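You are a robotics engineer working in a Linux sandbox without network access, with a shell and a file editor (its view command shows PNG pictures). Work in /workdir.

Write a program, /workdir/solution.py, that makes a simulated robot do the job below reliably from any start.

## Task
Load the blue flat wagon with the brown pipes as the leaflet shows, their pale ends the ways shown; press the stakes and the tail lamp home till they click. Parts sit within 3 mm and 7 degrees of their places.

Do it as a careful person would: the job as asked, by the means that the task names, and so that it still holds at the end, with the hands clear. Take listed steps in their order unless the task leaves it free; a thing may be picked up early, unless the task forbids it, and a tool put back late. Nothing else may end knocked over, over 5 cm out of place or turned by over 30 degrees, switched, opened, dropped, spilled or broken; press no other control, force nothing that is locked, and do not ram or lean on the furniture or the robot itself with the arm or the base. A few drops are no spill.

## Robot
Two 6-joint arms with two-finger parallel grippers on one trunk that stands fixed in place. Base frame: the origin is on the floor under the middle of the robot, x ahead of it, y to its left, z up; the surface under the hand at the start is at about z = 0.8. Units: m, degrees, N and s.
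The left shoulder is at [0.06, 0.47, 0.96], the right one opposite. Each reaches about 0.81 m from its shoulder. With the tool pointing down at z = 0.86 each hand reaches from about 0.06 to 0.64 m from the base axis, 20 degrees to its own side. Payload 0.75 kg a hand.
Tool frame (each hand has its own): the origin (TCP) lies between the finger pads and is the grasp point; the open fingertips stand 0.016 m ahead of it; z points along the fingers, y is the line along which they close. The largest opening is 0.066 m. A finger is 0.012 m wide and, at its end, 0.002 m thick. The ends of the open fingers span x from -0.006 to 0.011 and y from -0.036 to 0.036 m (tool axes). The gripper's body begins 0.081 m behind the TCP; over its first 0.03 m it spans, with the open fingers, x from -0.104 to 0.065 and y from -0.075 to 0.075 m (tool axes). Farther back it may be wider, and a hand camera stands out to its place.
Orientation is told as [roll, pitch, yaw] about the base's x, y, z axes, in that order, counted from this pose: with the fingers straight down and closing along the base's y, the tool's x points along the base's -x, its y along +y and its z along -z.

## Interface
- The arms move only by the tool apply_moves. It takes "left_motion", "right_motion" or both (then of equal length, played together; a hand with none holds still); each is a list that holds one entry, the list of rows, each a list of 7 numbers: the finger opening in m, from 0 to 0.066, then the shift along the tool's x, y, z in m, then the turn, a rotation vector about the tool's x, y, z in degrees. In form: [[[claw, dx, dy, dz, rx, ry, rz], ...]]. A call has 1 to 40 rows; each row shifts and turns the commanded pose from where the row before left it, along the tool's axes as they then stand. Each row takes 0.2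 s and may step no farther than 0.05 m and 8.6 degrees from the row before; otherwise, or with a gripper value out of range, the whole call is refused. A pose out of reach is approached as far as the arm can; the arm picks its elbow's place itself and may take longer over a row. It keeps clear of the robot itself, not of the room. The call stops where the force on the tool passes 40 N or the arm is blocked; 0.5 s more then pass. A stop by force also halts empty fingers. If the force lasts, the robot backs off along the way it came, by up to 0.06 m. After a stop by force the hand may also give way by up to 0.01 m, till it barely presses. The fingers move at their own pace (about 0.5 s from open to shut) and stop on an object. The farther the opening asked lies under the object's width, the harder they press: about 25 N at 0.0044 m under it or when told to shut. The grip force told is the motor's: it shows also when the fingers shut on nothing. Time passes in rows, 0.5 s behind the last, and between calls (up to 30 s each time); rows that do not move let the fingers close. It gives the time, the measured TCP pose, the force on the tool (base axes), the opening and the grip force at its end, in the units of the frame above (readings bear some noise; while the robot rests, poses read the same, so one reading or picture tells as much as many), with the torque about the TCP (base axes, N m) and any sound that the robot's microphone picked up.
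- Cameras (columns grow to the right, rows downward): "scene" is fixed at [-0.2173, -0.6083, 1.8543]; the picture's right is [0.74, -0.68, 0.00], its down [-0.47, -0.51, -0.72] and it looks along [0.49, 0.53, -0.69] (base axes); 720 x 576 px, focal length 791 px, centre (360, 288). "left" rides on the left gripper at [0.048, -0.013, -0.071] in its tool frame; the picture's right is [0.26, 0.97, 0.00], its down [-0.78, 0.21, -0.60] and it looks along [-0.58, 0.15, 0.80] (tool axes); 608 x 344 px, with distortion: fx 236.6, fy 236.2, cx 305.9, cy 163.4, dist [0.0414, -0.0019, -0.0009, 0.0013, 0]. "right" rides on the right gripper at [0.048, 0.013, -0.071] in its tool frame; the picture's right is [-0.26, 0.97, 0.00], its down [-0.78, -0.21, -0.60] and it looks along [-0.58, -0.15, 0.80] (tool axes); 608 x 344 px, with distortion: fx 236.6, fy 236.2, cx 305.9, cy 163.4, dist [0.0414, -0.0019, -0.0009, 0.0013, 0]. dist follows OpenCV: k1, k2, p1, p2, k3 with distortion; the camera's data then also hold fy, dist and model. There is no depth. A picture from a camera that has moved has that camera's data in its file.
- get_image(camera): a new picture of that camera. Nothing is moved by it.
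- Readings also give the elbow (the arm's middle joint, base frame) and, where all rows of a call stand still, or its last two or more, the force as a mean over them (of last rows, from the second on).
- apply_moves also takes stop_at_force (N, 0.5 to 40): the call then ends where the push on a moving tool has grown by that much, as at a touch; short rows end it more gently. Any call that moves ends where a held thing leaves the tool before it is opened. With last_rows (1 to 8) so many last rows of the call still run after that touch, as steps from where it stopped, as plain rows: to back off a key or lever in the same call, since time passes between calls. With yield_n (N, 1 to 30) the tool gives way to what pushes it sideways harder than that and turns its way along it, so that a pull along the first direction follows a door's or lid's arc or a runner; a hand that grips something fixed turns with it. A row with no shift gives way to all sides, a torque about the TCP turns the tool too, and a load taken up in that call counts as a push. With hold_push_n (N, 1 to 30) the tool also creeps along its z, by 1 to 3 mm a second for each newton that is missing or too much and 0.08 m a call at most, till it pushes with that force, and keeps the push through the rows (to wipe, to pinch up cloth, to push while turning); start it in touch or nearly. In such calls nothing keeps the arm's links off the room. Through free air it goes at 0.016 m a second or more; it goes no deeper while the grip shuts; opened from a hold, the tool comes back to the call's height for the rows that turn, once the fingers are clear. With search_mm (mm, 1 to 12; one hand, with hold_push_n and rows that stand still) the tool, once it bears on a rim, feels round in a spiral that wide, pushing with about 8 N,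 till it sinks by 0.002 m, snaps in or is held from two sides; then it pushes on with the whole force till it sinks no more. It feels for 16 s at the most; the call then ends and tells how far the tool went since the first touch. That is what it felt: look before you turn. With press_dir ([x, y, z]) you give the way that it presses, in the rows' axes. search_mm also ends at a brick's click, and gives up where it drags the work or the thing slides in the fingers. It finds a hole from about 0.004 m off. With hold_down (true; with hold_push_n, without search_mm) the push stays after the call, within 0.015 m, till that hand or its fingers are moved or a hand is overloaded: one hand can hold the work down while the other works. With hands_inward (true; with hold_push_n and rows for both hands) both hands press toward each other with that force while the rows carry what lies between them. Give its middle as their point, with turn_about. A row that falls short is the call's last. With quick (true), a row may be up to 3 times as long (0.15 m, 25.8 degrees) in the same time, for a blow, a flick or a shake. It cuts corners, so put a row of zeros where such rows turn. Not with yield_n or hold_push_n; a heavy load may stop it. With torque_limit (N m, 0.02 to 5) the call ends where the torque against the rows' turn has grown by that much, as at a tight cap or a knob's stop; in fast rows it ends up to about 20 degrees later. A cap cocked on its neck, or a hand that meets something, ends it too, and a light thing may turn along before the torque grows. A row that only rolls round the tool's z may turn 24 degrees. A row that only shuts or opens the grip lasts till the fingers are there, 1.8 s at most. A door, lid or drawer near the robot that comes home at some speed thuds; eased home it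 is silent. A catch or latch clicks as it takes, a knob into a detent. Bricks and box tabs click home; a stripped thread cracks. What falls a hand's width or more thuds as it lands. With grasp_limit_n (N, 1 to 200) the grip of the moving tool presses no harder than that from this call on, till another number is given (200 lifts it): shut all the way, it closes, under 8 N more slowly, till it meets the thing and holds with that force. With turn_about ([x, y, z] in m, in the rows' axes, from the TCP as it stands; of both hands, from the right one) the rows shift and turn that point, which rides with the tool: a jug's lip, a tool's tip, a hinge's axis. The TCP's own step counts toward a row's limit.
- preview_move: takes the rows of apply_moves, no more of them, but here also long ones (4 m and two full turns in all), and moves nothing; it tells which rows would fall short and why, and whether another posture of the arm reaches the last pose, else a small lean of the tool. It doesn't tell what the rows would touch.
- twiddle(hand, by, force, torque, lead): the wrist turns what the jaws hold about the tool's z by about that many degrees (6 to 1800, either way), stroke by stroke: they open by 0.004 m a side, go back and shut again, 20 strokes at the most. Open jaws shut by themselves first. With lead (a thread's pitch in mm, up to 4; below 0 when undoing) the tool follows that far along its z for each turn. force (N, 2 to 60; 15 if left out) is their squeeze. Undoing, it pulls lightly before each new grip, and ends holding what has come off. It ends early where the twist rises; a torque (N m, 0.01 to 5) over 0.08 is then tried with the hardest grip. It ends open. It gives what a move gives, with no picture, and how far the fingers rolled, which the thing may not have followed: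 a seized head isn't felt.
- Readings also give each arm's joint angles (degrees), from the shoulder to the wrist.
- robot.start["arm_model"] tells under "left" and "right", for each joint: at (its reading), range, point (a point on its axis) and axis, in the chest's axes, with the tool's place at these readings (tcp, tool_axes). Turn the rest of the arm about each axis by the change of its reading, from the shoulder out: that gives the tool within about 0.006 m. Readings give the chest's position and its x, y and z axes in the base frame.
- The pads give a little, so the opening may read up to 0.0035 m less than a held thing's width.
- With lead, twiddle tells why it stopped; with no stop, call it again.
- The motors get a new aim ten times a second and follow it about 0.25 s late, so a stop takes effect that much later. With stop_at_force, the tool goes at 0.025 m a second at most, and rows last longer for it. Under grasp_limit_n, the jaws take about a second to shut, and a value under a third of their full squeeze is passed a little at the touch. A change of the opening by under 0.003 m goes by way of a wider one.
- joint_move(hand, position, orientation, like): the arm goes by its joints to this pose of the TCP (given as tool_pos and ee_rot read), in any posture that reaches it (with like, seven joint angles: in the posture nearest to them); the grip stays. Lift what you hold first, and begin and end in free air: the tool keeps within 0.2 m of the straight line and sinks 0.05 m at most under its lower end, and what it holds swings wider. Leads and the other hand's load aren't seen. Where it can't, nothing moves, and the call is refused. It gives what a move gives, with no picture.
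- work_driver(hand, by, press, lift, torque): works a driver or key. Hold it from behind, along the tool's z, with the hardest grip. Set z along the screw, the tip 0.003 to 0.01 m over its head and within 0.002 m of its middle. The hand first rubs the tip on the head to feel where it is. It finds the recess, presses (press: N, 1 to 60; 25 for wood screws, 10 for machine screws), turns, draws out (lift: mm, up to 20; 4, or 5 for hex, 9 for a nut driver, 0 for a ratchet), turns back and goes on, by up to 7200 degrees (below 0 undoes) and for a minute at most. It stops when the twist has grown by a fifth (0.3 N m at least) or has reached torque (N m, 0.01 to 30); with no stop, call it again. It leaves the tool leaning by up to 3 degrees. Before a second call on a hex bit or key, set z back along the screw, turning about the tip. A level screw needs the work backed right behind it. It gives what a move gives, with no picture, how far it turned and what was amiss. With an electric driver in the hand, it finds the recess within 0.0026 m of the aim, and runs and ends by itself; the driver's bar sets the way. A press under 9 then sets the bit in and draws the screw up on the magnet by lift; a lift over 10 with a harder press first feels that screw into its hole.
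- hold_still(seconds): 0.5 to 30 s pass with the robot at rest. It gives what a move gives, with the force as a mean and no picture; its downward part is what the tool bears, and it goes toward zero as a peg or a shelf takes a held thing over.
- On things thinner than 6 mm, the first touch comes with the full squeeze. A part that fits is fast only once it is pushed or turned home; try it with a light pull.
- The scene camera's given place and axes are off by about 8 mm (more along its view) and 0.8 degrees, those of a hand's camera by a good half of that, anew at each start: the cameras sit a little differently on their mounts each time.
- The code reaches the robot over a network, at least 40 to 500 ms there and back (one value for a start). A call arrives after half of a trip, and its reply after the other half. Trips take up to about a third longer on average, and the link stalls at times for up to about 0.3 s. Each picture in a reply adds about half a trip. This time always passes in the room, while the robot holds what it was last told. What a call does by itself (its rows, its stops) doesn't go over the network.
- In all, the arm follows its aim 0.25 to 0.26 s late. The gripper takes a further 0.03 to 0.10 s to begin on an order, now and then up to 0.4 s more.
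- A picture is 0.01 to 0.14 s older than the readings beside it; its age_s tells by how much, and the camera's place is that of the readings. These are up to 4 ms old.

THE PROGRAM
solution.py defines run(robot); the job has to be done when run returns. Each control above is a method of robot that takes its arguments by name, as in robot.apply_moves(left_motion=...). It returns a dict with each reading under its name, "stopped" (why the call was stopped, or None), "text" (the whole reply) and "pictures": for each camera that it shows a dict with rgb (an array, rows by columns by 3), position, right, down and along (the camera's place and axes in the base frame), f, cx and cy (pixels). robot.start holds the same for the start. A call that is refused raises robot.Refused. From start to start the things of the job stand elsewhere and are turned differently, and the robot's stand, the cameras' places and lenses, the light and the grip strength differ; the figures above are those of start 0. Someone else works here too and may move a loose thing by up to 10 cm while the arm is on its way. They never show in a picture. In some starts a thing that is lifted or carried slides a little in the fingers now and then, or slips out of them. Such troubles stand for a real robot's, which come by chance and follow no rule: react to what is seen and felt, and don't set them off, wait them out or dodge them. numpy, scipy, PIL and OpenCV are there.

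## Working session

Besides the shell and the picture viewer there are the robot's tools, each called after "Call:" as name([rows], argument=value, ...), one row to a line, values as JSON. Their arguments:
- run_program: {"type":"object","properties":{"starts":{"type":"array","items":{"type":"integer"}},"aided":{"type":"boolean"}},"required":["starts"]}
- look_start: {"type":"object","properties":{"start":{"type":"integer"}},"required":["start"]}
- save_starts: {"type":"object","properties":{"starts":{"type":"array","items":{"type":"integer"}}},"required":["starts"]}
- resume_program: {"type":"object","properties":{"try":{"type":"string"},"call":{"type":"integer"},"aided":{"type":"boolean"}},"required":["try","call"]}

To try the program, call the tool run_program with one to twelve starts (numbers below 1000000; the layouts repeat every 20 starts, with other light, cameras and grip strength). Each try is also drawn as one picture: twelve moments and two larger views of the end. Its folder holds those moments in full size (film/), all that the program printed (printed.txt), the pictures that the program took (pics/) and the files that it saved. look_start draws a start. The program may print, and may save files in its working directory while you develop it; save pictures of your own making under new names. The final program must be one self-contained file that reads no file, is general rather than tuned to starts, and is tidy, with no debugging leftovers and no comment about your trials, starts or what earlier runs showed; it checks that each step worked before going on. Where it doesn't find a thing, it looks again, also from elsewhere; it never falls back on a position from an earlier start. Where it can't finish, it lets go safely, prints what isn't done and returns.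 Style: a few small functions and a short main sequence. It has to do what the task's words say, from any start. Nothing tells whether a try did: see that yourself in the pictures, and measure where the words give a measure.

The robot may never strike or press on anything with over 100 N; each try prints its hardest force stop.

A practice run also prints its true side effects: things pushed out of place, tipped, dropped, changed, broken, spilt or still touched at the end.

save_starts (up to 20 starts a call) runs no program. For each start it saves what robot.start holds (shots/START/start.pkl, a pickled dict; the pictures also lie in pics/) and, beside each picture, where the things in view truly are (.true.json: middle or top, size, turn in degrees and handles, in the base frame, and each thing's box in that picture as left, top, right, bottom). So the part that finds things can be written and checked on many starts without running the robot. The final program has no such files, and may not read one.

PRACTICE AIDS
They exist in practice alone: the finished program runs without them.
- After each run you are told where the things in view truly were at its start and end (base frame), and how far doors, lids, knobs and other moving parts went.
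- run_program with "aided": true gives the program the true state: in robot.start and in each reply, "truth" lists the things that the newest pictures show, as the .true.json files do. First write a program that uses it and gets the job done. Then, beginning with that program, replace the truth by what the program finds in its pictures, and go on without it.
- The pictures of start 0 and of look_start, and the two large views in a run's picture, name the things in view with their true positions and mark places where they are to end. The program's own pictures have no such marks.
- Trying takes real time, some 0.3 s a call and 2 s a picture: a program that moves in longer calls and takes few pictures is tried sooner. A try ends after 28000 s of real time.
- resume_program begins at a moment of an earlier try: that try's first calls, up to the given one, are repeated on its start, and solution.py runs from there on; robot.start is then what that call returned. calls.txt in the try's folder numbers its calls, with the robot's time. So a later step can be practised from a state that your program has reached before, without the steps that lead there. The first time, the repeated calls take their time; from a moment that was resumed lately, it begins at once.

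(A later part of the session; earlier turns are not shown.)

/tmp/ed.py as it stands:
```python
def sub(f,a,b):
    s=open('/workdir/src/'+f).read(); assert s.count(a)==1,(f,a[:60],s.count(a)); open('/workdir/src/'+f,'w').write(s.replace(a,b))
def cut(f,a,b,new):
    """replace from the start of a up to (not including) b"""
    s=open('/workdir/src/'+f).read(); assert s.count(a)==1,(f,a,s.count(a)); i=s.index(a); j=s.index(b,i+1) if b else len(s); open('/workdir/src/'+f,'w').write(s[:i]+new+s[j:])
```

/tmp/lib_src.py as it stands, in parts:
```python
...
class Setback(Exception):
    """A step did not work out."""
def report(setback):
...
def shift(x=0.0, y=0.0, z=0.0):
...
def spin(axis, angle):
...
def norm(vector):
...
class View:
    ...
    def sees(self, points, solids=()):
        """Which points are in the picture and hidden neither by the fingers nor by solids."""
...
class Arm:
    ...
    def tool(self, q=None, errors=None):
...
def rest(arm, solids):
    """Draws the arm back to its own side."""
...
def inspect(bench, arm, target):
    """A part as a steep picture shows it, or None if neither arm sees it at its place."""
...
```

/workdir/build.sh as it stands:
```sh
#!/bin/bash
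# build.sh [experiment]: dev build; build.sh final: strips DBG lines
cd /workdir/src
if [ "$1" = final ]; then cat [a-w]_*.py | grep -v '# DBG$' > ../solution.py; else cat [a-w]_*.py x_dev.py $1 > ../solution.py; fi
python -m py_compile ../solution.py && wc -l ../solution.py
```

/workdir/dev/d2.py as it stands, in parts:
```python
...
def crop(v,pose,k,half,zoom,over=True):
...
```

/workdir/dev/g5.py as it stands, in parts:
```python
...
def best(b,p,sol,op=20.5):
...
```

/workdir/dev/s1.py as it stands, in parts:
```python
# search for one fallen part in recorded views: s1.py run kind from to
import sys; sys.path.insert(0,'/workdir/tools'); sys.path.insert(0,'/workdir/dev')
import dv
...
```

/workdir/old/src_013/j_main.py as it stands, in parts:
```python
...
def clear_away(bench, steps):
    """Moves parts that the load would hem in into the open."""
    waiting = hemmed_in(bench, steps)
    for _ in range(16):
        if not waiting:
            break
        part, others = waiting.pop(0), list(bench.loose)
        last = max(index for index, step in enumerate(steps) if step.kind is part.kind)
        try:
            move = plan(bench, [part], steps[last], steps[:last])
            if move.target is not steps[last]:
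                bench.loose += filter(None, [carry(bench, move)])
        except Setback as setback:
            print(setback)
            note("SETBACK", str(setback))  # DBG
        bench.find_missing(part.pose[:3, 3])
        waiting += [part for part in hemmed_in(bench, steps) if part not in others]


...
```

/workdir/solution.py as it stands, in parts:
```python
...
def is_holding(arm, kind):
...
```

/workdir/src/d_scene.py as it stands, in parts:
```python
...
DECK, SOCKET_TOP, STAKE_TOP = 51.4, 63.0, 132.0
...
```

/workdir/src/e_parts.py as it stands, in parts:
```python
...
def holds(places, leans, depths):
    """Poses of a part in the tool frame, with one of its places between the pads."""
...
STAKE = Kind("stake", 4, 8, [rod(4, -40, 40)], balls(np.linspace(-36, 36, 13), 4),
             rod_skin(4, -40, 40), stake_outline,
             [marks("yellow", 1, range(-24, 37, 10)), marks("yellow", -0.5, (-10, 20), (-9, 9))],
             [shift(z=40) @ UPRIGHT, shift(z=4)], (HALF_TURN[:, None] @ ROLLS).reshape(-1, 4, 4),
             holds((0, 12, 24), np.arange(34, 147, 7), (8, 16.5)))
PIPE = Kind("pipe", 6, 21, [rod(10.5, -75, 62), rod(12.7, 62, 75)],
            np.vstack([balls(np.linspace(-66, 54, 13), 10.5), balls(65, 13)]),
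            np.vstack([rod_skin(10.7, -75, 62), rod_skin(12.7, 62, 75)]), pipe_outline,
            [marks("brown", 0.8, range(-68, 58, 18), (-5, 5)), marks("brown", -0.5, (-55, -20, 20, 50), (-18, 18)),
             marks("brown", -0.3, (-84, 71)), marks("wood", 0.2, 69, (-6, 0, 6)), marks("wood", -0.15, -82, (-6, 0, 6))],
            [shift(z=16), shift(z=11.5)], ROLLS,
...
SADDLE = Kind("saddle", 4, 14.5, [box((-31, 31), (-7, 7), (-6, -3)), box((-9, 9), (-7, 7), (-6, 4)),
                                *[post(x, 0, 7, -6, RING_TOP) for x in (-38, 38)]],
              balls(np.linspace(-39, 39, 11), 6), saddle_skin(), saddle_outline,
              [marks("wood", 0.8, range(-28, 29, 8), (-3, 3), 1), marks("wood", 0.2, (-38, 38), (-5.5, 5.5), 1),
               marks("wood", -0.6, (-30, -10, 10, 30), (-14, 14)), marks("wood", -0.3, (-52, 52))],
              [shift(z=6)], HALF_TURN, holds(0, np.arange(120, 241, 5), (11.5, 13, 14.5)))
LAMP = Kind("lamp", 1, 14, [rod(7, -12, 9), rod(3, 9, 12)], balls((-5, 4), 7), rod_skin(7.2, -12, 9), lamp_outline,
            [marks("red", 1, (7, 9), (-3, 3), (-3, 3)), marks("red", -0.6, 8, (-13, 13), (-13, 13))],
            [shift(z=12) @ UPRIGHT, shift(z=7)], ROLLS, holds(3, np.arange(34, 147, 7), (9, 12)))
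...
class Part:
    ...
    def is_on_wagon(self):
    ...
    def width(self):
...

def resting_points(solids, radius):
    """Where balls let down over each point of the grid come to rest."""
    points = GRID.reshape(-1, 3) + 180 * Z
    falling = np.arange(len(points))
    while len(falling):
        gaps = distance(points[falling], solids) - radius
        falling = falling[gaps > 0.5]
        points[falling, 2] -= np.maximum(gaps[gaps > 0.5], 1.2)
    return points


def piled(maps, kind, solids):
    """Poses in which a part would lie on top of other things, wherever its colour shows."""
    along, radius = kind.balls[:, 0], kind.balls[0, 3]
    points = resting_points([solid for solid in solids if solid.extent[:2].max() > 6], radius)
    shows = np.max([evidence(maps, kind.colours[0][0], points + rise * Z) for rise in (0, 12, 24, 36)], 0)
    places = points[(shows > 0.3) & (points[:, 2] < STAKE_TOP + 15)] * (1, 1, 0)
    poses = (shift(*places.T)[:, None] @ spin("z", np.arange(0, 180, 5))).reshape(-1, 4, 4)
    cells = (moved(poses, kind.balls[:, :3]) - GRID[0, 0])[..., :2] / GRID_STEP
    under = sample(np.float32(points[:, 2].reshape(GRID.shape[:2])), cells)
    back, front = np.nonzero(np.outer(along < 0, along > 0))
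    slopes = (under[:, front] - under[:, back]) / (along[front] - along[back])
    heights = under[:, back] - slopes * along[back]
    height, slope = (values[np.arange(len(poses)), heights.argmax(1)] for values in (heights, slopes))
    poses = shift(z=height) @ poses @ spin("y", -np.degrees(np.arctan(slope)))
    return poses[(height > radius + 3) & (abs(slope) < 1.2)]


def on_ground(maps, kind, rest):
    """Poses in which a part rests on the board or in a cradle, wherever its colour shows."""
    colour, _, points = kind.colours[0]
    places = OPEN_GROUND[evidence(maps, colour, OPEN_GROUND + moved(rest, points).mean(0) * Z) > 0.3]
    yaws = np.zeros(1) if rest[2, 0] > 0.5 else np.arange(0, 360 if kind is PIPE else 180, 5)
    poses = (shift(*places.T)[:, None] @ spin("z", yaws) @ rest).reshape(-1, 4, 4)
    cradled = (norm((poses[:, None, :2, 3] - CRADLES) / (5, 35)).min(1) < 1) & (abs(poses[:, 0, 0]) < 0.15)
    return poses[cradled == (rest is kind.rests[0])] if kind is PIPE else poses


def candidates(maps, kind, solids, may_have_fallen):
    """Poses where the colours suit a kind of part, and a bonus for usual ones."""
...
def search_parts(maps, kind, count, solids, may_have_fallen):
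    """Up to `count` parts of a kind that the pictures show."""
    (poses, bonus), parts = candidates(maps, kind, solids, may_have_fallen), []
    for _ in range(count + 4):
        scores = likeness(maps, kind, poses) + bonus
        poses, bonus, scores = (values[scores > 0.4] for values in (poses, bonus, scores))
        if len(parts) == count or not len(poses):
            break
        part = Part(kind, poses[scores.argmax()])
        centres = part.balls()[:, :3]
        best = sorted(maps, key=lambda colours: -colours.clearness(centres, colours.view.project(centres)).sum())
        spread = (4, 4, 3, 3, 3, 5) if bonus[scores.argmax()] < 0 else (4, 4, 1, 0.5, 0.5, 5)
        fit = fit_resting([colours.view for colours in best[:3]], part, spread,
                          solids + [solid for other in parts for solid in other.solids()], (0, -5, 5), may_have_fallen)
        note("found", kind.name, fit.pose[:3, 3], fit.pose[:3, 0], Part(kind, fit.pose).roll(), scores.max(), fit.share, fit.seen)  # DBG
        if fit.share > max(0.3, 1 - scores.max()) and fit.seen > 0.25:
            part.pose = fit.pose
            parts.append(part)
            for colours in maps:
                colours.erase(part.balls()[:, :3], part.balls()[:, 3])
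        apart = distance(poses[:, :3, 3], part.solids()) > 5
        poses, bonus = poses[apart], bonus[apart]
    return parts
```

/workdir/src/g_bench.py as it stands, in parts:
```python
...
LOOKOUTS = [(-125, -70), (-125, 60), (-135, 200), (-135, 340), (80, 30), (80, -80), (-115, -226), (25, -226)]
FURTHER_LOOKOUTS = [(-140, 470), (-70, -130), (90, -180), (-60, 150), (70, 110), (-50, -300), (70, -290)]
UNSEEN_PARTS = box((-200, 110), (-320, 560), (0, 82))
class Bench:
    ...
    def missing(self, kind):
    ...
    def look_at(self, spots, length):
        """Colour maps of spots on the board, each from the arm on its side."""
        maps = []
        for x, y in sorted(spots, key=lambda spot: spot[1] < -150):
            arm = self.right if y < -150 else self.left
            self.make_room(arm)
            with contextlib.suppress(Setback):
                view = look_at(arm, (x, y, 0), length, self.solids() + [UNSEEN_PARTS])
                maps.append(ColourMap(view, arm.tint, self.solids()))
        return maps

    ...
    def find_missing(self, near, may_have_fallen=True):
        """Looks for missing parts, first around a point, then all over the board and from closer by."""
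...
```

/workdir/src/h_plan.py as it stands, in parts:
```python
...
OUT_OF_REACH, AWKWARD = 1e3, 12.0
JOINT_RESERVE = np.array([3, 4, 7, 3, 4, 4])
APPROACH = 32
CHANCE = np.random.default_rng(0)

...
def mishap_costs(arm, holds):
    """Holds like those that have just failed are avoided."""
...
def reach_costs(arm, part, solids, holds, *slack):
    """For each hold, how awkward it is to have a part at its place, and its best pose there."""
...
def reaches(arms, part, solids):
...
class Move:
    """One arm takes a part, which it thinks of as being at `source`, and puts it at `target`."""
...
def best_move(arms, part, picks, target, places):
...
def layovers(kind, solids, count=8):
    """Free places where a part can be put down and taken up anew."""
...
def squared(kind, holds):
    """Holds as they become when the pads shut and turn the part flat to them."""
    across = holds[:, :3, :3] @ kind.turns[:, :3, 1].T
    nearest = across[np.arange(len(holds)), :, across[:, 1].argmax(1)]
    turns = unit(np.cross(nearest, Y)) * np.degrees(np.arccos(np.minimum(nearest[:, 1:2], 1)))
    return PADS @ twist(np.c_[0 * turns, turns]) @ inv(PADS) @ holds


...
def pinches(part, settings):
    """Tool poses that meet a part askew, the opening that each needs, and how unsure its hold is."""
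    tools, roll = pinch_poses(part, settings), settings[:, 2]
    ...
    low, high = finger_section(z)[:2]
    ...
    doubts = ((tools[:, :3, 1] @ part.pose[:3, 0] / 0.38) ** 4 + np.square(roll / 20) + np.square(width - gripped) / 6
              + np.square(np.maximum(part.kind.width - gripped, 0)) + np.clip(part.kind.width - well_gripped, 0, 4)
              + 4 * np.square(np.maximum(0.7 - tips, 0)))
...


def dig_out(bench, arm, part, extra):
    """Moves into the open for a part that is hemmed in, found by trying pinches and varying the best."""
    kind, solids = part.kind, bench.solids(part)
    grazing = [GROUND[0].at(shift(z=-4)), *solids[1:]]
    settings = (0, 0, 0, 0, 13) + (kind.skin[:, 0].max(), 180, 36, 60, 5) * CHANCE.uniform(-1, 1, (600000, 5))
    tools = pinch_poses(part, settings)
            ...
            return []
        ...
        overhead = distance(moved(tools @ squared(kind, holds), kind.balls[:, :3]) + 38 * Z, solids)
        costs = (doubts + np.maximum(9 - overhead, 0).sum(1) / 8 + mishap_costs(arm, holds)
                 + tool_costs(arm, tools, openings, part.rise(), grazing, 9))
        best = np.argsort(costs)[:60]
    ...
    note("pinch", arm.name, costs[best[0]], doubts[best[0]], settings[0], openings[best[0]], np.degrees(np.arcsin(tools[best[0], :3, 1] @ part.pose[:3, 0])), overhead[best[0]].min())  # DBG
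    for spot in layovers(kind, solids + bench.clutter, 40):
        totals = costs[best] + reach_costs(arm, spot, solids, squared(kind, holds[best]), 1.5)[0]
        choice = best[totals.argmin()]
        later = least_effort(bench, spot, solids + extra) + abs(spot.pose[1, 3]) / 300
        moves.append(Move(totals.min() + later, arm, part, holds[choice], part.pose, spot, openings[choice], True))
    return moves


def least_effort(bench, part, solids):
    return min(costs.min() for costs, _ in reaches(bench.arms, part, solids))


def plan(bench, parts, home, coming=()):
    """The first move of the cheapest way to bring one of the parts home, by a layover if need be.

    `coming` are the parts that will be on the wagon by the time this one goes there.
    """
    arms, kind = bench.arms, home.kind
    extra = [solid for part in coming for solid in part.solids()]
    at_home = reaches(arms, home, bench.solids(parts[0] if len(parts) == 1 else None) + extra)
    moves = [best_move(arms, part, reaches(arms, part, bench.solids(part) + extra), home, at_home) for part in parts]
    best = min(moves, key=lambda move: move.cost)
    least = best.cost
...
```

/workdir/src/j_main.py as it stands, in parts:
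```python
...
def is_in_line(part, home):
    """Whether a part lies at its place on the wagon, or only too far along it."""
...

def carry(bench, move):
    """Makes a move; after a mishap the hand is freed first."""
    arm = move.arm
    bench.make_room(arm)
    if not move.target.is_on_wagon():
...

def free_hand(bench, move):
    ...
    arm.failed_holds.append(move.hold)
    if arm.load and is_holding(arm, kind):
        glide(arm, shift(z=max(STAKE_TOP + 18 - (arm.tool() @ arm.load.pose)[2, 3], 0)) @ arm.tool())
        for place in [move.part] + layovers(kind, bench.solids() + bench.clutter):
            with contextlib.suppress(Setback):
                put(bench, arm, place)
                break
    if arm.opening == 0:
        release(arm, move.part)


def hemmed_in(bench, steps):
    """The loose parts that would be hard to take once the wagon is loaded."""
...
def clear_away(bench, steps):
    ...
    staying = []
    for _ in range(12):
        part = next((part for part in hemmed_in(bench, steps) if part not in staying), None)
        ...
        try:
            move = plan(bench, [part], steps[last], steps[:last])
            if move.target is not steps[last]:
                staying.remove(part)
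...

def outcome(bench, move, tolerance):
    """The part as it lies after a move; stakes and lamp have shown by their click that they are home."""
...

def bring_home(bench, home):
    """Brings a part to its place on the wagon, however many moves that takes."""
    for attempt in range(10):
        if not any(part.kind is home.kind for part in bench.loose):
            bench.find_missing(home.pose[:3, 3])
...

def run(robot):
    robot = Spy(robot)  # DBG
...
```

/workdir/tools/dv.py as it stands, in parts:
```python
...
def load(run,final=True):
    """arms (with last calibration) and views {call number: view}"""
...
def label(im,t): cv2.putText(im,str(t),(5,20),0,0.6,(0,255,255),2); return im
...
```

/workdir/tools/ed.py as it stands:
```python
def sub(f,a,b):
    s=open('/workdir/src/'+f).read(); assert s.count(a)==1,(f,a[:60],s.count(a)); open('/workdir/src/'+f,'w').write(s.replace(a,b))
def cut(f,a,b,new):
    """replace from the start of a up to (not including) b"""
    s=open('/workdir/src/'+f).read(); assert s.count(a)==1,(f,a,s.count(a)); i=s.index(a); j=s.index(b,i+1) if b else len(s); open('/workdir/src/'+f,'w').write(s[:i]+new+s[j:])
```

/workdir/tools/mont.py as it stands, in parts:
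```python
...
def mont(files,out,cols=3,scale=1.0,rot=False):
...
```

```bash
cd /workdir && python - <<'E'
import sys; sys.path.insert(0,'/workdir/tools')
from ed import *
f='e_parts.py'
sub(f,'''@ spin("z", np.arange(0, 180, 5))).reshape(-1, 4, 4)
    cells''','''@ headings(kind)).reshape(-1, 4, 4)
    cells''')
sub(f,'''    yaws = np.zeros(1) if rest[2, 0] > 0.5 else np.arange(0, 360 if kind is PIPE else 180, 5)
    poses = (shift(*places.T)[:, None] @ spin("z", yaws) @ rest).reshape(-1, 4, 4)''','''    poses = (shift(*places.T)[:, None] @ headings(kind)[:1 if rest[2, 0] > 0.5 else None] @ rest).reshape(-1, 4, 4)''')
sub(f,'''def resting_points(''','''def headings(kind):
    return spin("z", np.arange(0, 360 if kind in (PIPE, LAMP) else 180, 5))


def resting_points(''')
E
python dev/s1.py 026s80 pipe 478 487 "(-41,-226,37)"; python - <<'E'
import sys; sys.path.insert(0,'/workdir/tools'); sys.path.insert(0,'/workdir/dev')
from d2 import *
A,V,N=load('019_start61'); ims=[]
for n in sorted(V):
    if 74<=n<=86: ims.append(label(crop(V[n],shift(16,-79,62),SADDLE,70,3,False),n))
mont(ims[:4],'/tmp/a.png',4)
E
```

```text
true [ -41. -226.   37.] -7.0 3 4 views
    propped pipe [ 7.24 -4.91 20.47  5.07 -5.    6.17] 47.79 54.09
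    found pipe [-104.61 -217.75   32.36] [ 0.99 -0.13  0.09] 0.0 0.62 0.29 0.96
    found pipe [ -80.24 -220.78   34.31] [ 0.98 -0.14  0.14] 0.0 0.53 0.34 1.0
time 1.2 []Traceback (most recent call last):
  File "<stdin>", line 6, in <module>
  File "/workdir/tools/mont.py", line 7, in mont
    im=cv2.resize(im,None,fx=scale,fy=scale,interpolation=cv2.INTER_CUBIC)
cv2.error: OpenCV(4.12.0) /io/opencv/modules/imgproc/src/resize.cpp:4208: error: (-215:Assertion failed) !ssize.empty() in function 'resize'
```

View /tmp/a.png

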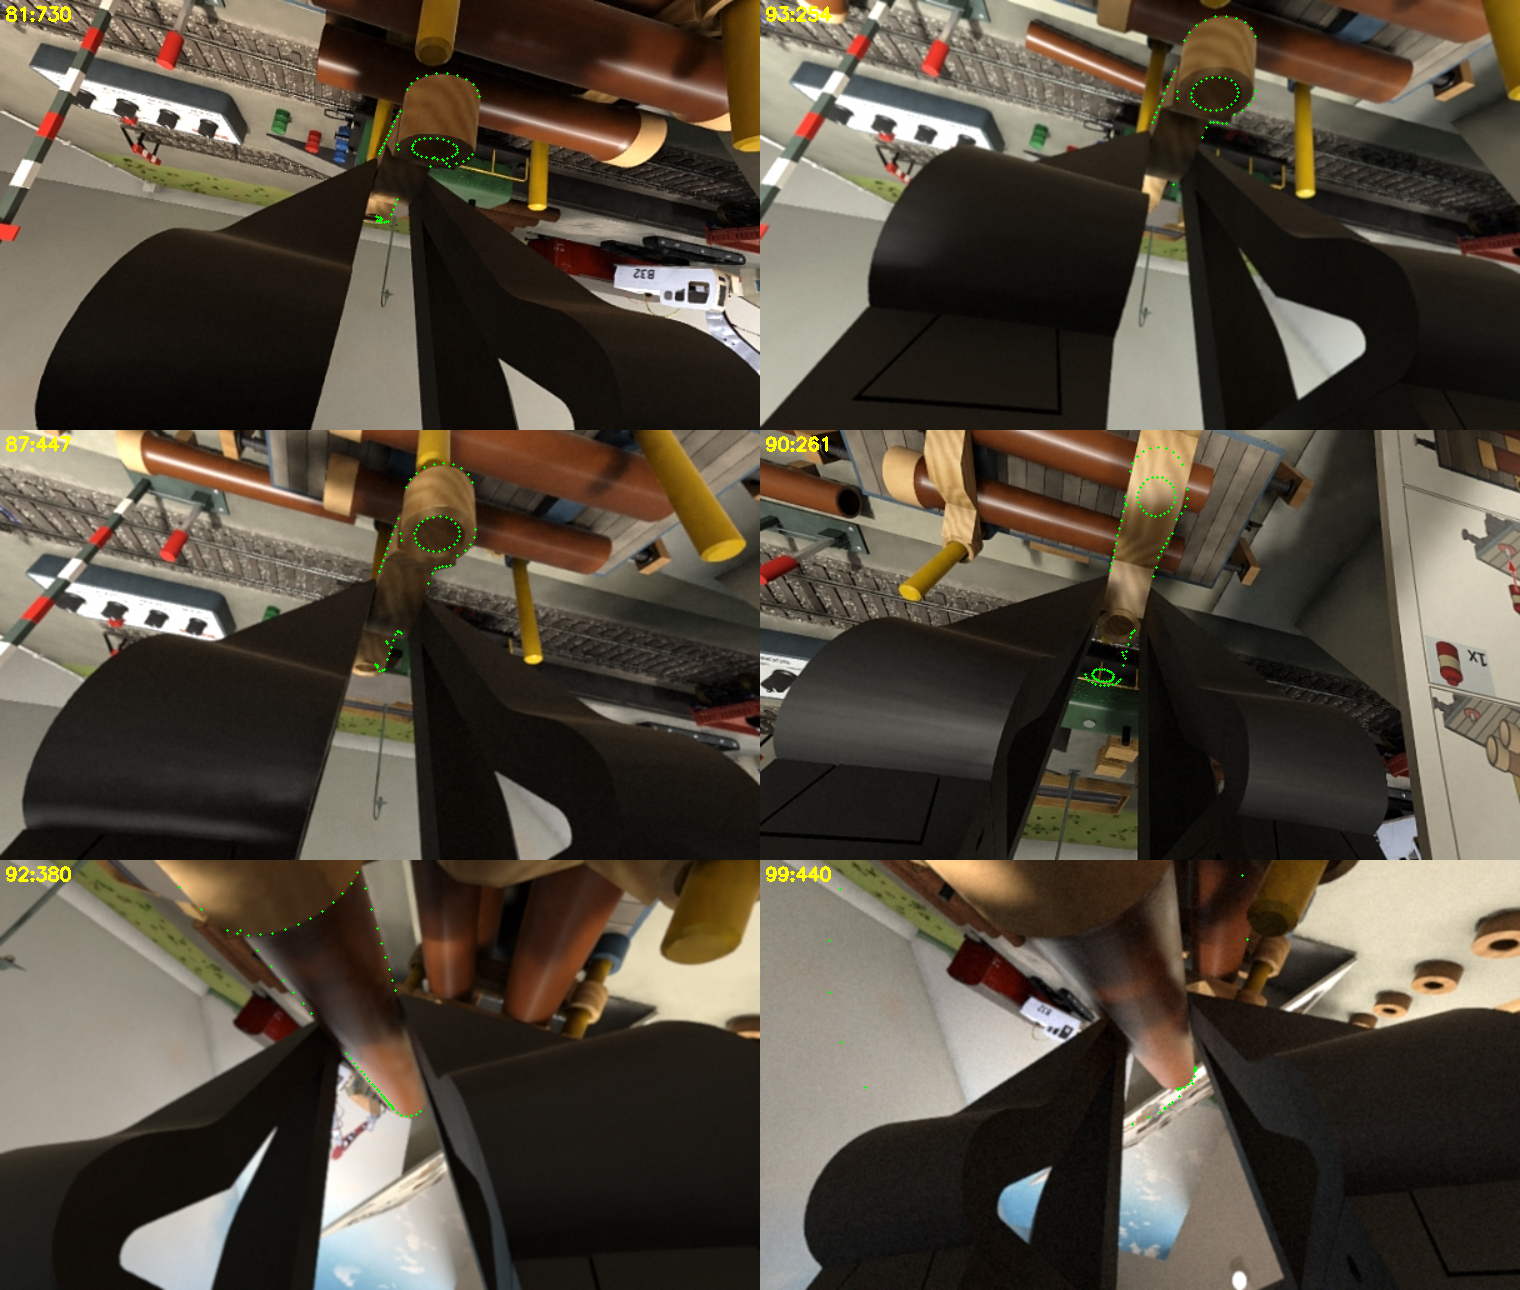

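```bash
cd /workdir && python - <<'E'
import sys; sys.path.insert(0,'/workdir/tools'); sys.path.insert(0,'/workdir/dev')
from d2 import *
ims=[]
for run,lo,hi,p in(('019_start61',74,86,(16,-79,62)),('026_start80',478,487,(-60,-226,37))):
    A,V,N=load(run); k=0
    for n in sorted(V):
        if lo<=n<=hi and V[n].sees(np.array([p],float))[0] and k<3: ims.append(label(crop(V[n],shift(*p),SADDLE,100,2,False),n)); k+=1
mont(ims,'/tmp/a.png',3)
E
```

```text
(no output)
```

View /tmp/a.png

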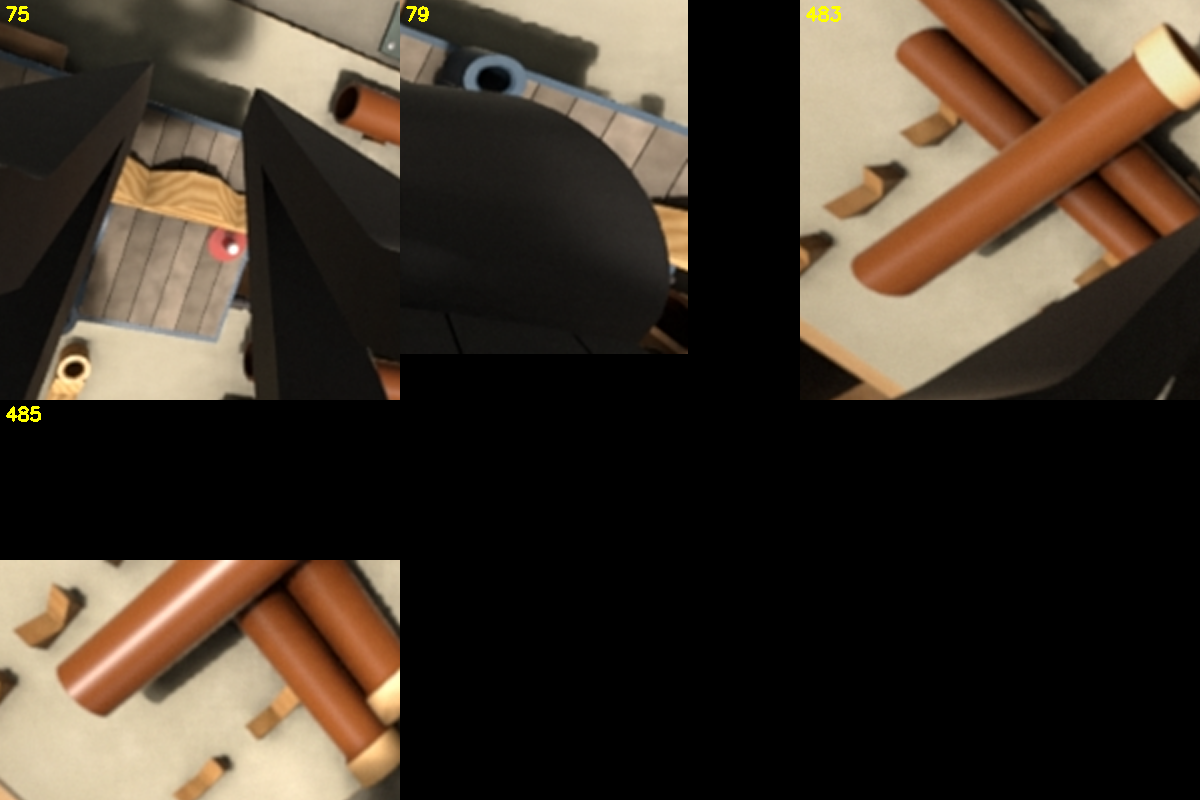

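```bash
cd /workdir && python - <<'E'
import sys; sys.path.insert(0,'/workdir/tools')
from ed import *
f='e_parts.py'
sub(f,'''                          solids + [solid for other in parts for solid in other.solids()], (0, -5, 5), may_have_fallen)''','''                          solids + [solid for other in parts for solid in other.solids()], slides, may_have_fallen)''')
sub(f,'''    (poses, bonus), parts = candidates(maps, kind, solids, may_have_fallen), []
''','''    (poses, bonus), parts = candidates(maps, kind, solids, may_have_fallen), []
    slides = range(-70, 71, 7) if may_have_fallen else (0, -5, 5)
''')

f='g_bench.py'
sub(f,'''FURTHER_LOOKOUTS = [(-140, 470),''','''FURTHER_LOOKOUTS = [(0, -60), (0, 60), (-140, 470),''')
sub(f,'''                view = look_at(arm, (x, y, 0), length, self.solids() + [UNSEEN_PARTS])''','''                view = look_at(arm, (x, y, DECK * (x == 0)), length, self.solids() + [UNSEEN_PARTS])''')

f='h_plan.py'
sub(f,'''    across = holds[:, :3, :3] @ kind.turns[:, :3, 1].T
''','''    across = holds[:, :3, :3] @ np.vstack([kind.turns[:, :3, 1], Z, -Z]).T
''')
sub(f,'''np.square(np.maximum(part.kind.width - gripped, 0)) + np.clip(part.kind.width - well_gripped, 0, 4)''','''np.square(np.maximum(part.width() - gripped, 0)) + np.clip(part.width() - well_gripped, 0, 4)''')
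sub(f,'''    """Moves into the open for a part that is hemmed in, found by trying pinches and varying the best."""
    kind, solids = part.kind, bench.solids(part)
''','''    """Moves into the open for a part that is hemmed in or fallen, found by trying pinches and varying the best."""
    kind, solids = part.kind, bench.solids(part)
    leeway = 3.5 if part.roll() > TIPPED else 1.5
''')
sub(f,'''    settings = (0, 0, 0, 0, 13) + (kind.skin[:, 0].max(), 180, 36, 60, 5) * CHANCE.uniform(-1, 1, (600000, 5))''','''    settings = (0, 0, 0, 0, 13.5) + (kind.skin[:, 0].max(), 180, 36, 60, 5) * CHANCE.uniform(-1, 1, (600000, 5))''')
sub(f,'''        costs = (doubts + np.maximum(9 - overhead, 0).sum(1) / 8 + mishap_costs(arm, holds)
''','''        doubts += (part.roll() > TIPPED) * np.square(np.maximum(15.5 - settings[:, 4], 0))
        costs = (doubts + np.maximum(9 - overhead, 0).sum(1) / 8 + mishap_costs(arm, holds)
''')
cut(f,'''    for spot in layovers(kind, solids + bench.clutter, 40):''','''def least_effort''','''    for spot in layovers(kind, solids + bench.clutter, 40):
        later = least_effort(bench, spot, solids + extra) + abs(spot.pose[1, 3]) / 300
        for target in tipping(part, spot):
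            totals = costs[best] + reach_costs(arm, target, solids, squared(kind, holds[best]), leeway)[0]
            choice = best[totals.argmin()]
            moves.append(Move(totals.min() + later, arm, part, holds[choice], part.pose, target, openings[choice], True))
    return moves


def tipping(part, spot):
    """How a part is put on a spot: a saddle on its side or back goes on its edge, to fall a quarter turn."""
    if part.roll() < TIPPED:
        return [spot]
    roll, rise = (43, 3) if part.roll() < 135 else (125, 3.5)
    return [Part(SADDLE, shift(z=rise) @ spot.pose @ spin("x", way * roll)) for way in (-1, 1)]


''')
sub(f,'''APPROACH = 32
''','''APPROACH, TIPPED = 32, 40
''')
sub(f,'''    moves = [best_move(arms, part, reaches(arms, part, bench.solids(part) + extra), home, at_home) for part in parts]
''','''    if kind is LAMP:  # the left hand would have to lean close over the pipes
        at_home[0][0][:] += AWKWARD
    moves = [best_move(arms, part, reaches(arms, part, bench.solids(part) + extra), home, at_home) for part in parts]
''')

f='j_main.py'
cut(f,'def outcome(','def run(','''def is_home(part, home, tolerance):
    return is_in_line(part, home) and abs(part.pose - home.pose)[1, 3] < (tolerance if part.kind is PIPE else 4)


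def take_stock(bench, arm, place):
    """Notes how a part lies that was let go at a place, or else searches for it."""
    part = inspect(bench, arm, place) if place.roll() < TIPPED else None
    if part and part.kind is PIPE and is_in_line(part, place):
        part.pose = shift(y=(part.pose - place.pose)[1, 3]) @ place.pose
    bench.loose += filter(None, [part])
    bench.find_missing(place.pose[:3, 3])


def make_move(bench, move):
    """Makes a move and finds out how things lie after it; tells whether it went as planned."""
    arm, target = move.arm, move.target
    try:
        carry(bench, move)
    except Setback as setback:
        report(setback)
        where = arm.tool()[:3, 3]
        if bench.missing(target.kind) and target.is_on_wagon() and norm((where - target.pose[:3, 3])[:2]) < 90:
            take_stock(bench, arm, target)
        else:
            bench.find_missing(where if bench.missing(target.kind) == 1 else move.source[:3, 3])
        return False
    if target.is_on_wagon() and target.kind in (STAKE, LAMP):
        bench.loaded.append(target)
    else:
        take_stock(bench, arm, target)
    return True


def bring_home(bench, home, tolerance=1.4):
    """Brings a part to its place on the wagon, however many moves that takes."""
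    for attempt in range(14):
        for part in [part for part in bench.loose if part.kind is home.kind and part.kind in (PIPE, SADDLE)]:
            if is_home(part, home, min(tolerance + 0.2 * attempt, 2.6)):
                bench.loose.remove(part)
                bench.loaded.append(home)
        if home in bench.loaded:
            return
        if bench.missing(home.kind):
            bench.find_missing(home.pose[:3, 3])
        parts = [part for part in bench.loose if part.kind is home.kind]
        if not parts:
            raise Setback(f"no {home.kind.name} is to be found")
        top = max(parts, key=lambda part: part.pose[2, 3])
        make_move(bench, plan(bench, [top] if top.pose[2, 3] > top.kind.rests[0][2, 3] + 6 else parts, home))
    raise Setback(f"a {home.kind.name} could not be put in place")


def recheck(bench, home):
    """Looks whether a pipe still lies at its place, and if not moves it back."""
    bench.loaded.remove(home)
    take_stock(bench, bench.right, home)
    bring_home(bench, home, 2.2)


''')
sub(f,'''            bring_home(bench, home)
    except''','''            bring_home(bench, home)
        for home in steps[-3:-1]:
            recheck(bench, home)
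    except''')
E
sed -n '/^def clear_away/,/^def is_home/p' src/j_main.py | head -3
```

```text
def clear_away(bench, steps):
    """Moves parts that the load would hem in into the open."""
    staying = []
```

```bash
cd /workdir && python - <<'E'
import sys; sys.path.insert(0,'/workdir/tools')
from ed import *
f='j_main.py'
cut(f,'def take_stock(','def bring_home(','''def take_stock(bench, arm, place, is_likely=True):
    """Notes how a part lies that was let go at a place, or else searches for it."""
    missing = bench.missing(place.kind)
    part = inspect(bench, arm, place) if place.roll() < TIPPED else None
    if part and part.kind is PIPE and is_in_line(part, place):
        part.pose = shift(y=(part.pose - place.pose)[1, 3]) @ place.pose
    if part:
        return bench.loose.append(part)
    bench.find_missing(place.pose[:3, 3])
    if is_likely and place.is_on_wagon() and bench.missing(place.kind) == missing:
        print(f"A {place.kind.name} that was put on the wagon shows neither there nor anywhere else.")
        bench.loose.append(Part(place.kind, place.pose))


def make_move(bench, move):
    """Makes a move and finds out how things lie after it."""
    arm, target, went_well = move.arm, move.target, True
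    try:
        carry(bench, move)
    except Setback as setback:
        report(setback)
        went_well = False
    is_near = norm((arm.tool() - target.pose)[:2, 3]) < 90
    if is_fast(move):
        bench.loaded.append(target)
    elif went_well or is_near and target.is_on_wagon() and bench.missing(target.kind):
        take_stock(bench, arm, target, went_well)
    else:
        bench.find_missing(arm.tool()[:3, 3])


''')
cut(f,'''        try:
            move = plan(bench, [part], steps[last], steps[:last])''','def is_home(','''        with contextlib.suppress(Setback):
            move = plan(bench, [part], steps[last], steps[:last])
            if move.target is not steps[last]:
                staying.remove(part)
                make_move(bench, move)


''')
sub(f,'''def carry(bench, move):
    """Makes a move; after a mishap the hand is freed first."""
    arm = move.arm
''','''def is_fast(move):
    """Whether a stake or the lamp has clicked home."""
    return move.arm.has_clicked and move.target.kind in (STAKE, LAMP) and move.target.is_on_wagon()


def carry(bench, move):
    """Makes a move; after a mishap the hand is freed first."""
    arm, move.arm.has_clicked = move.arm, False
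''')
sub(f,'''    if arm.load and is_holding(arm, kind):
''','''    if arm.load and is_holding(arm, kind) and not is_fast(move):
''')
sub(f,'for _ in range(12):','for _ in range(16):')
E
./build.sh && python -m pyflakes solution.py 2>&1 | head
```

```text
1840 ../solution.py
python3.13: No module named pyflakes
```

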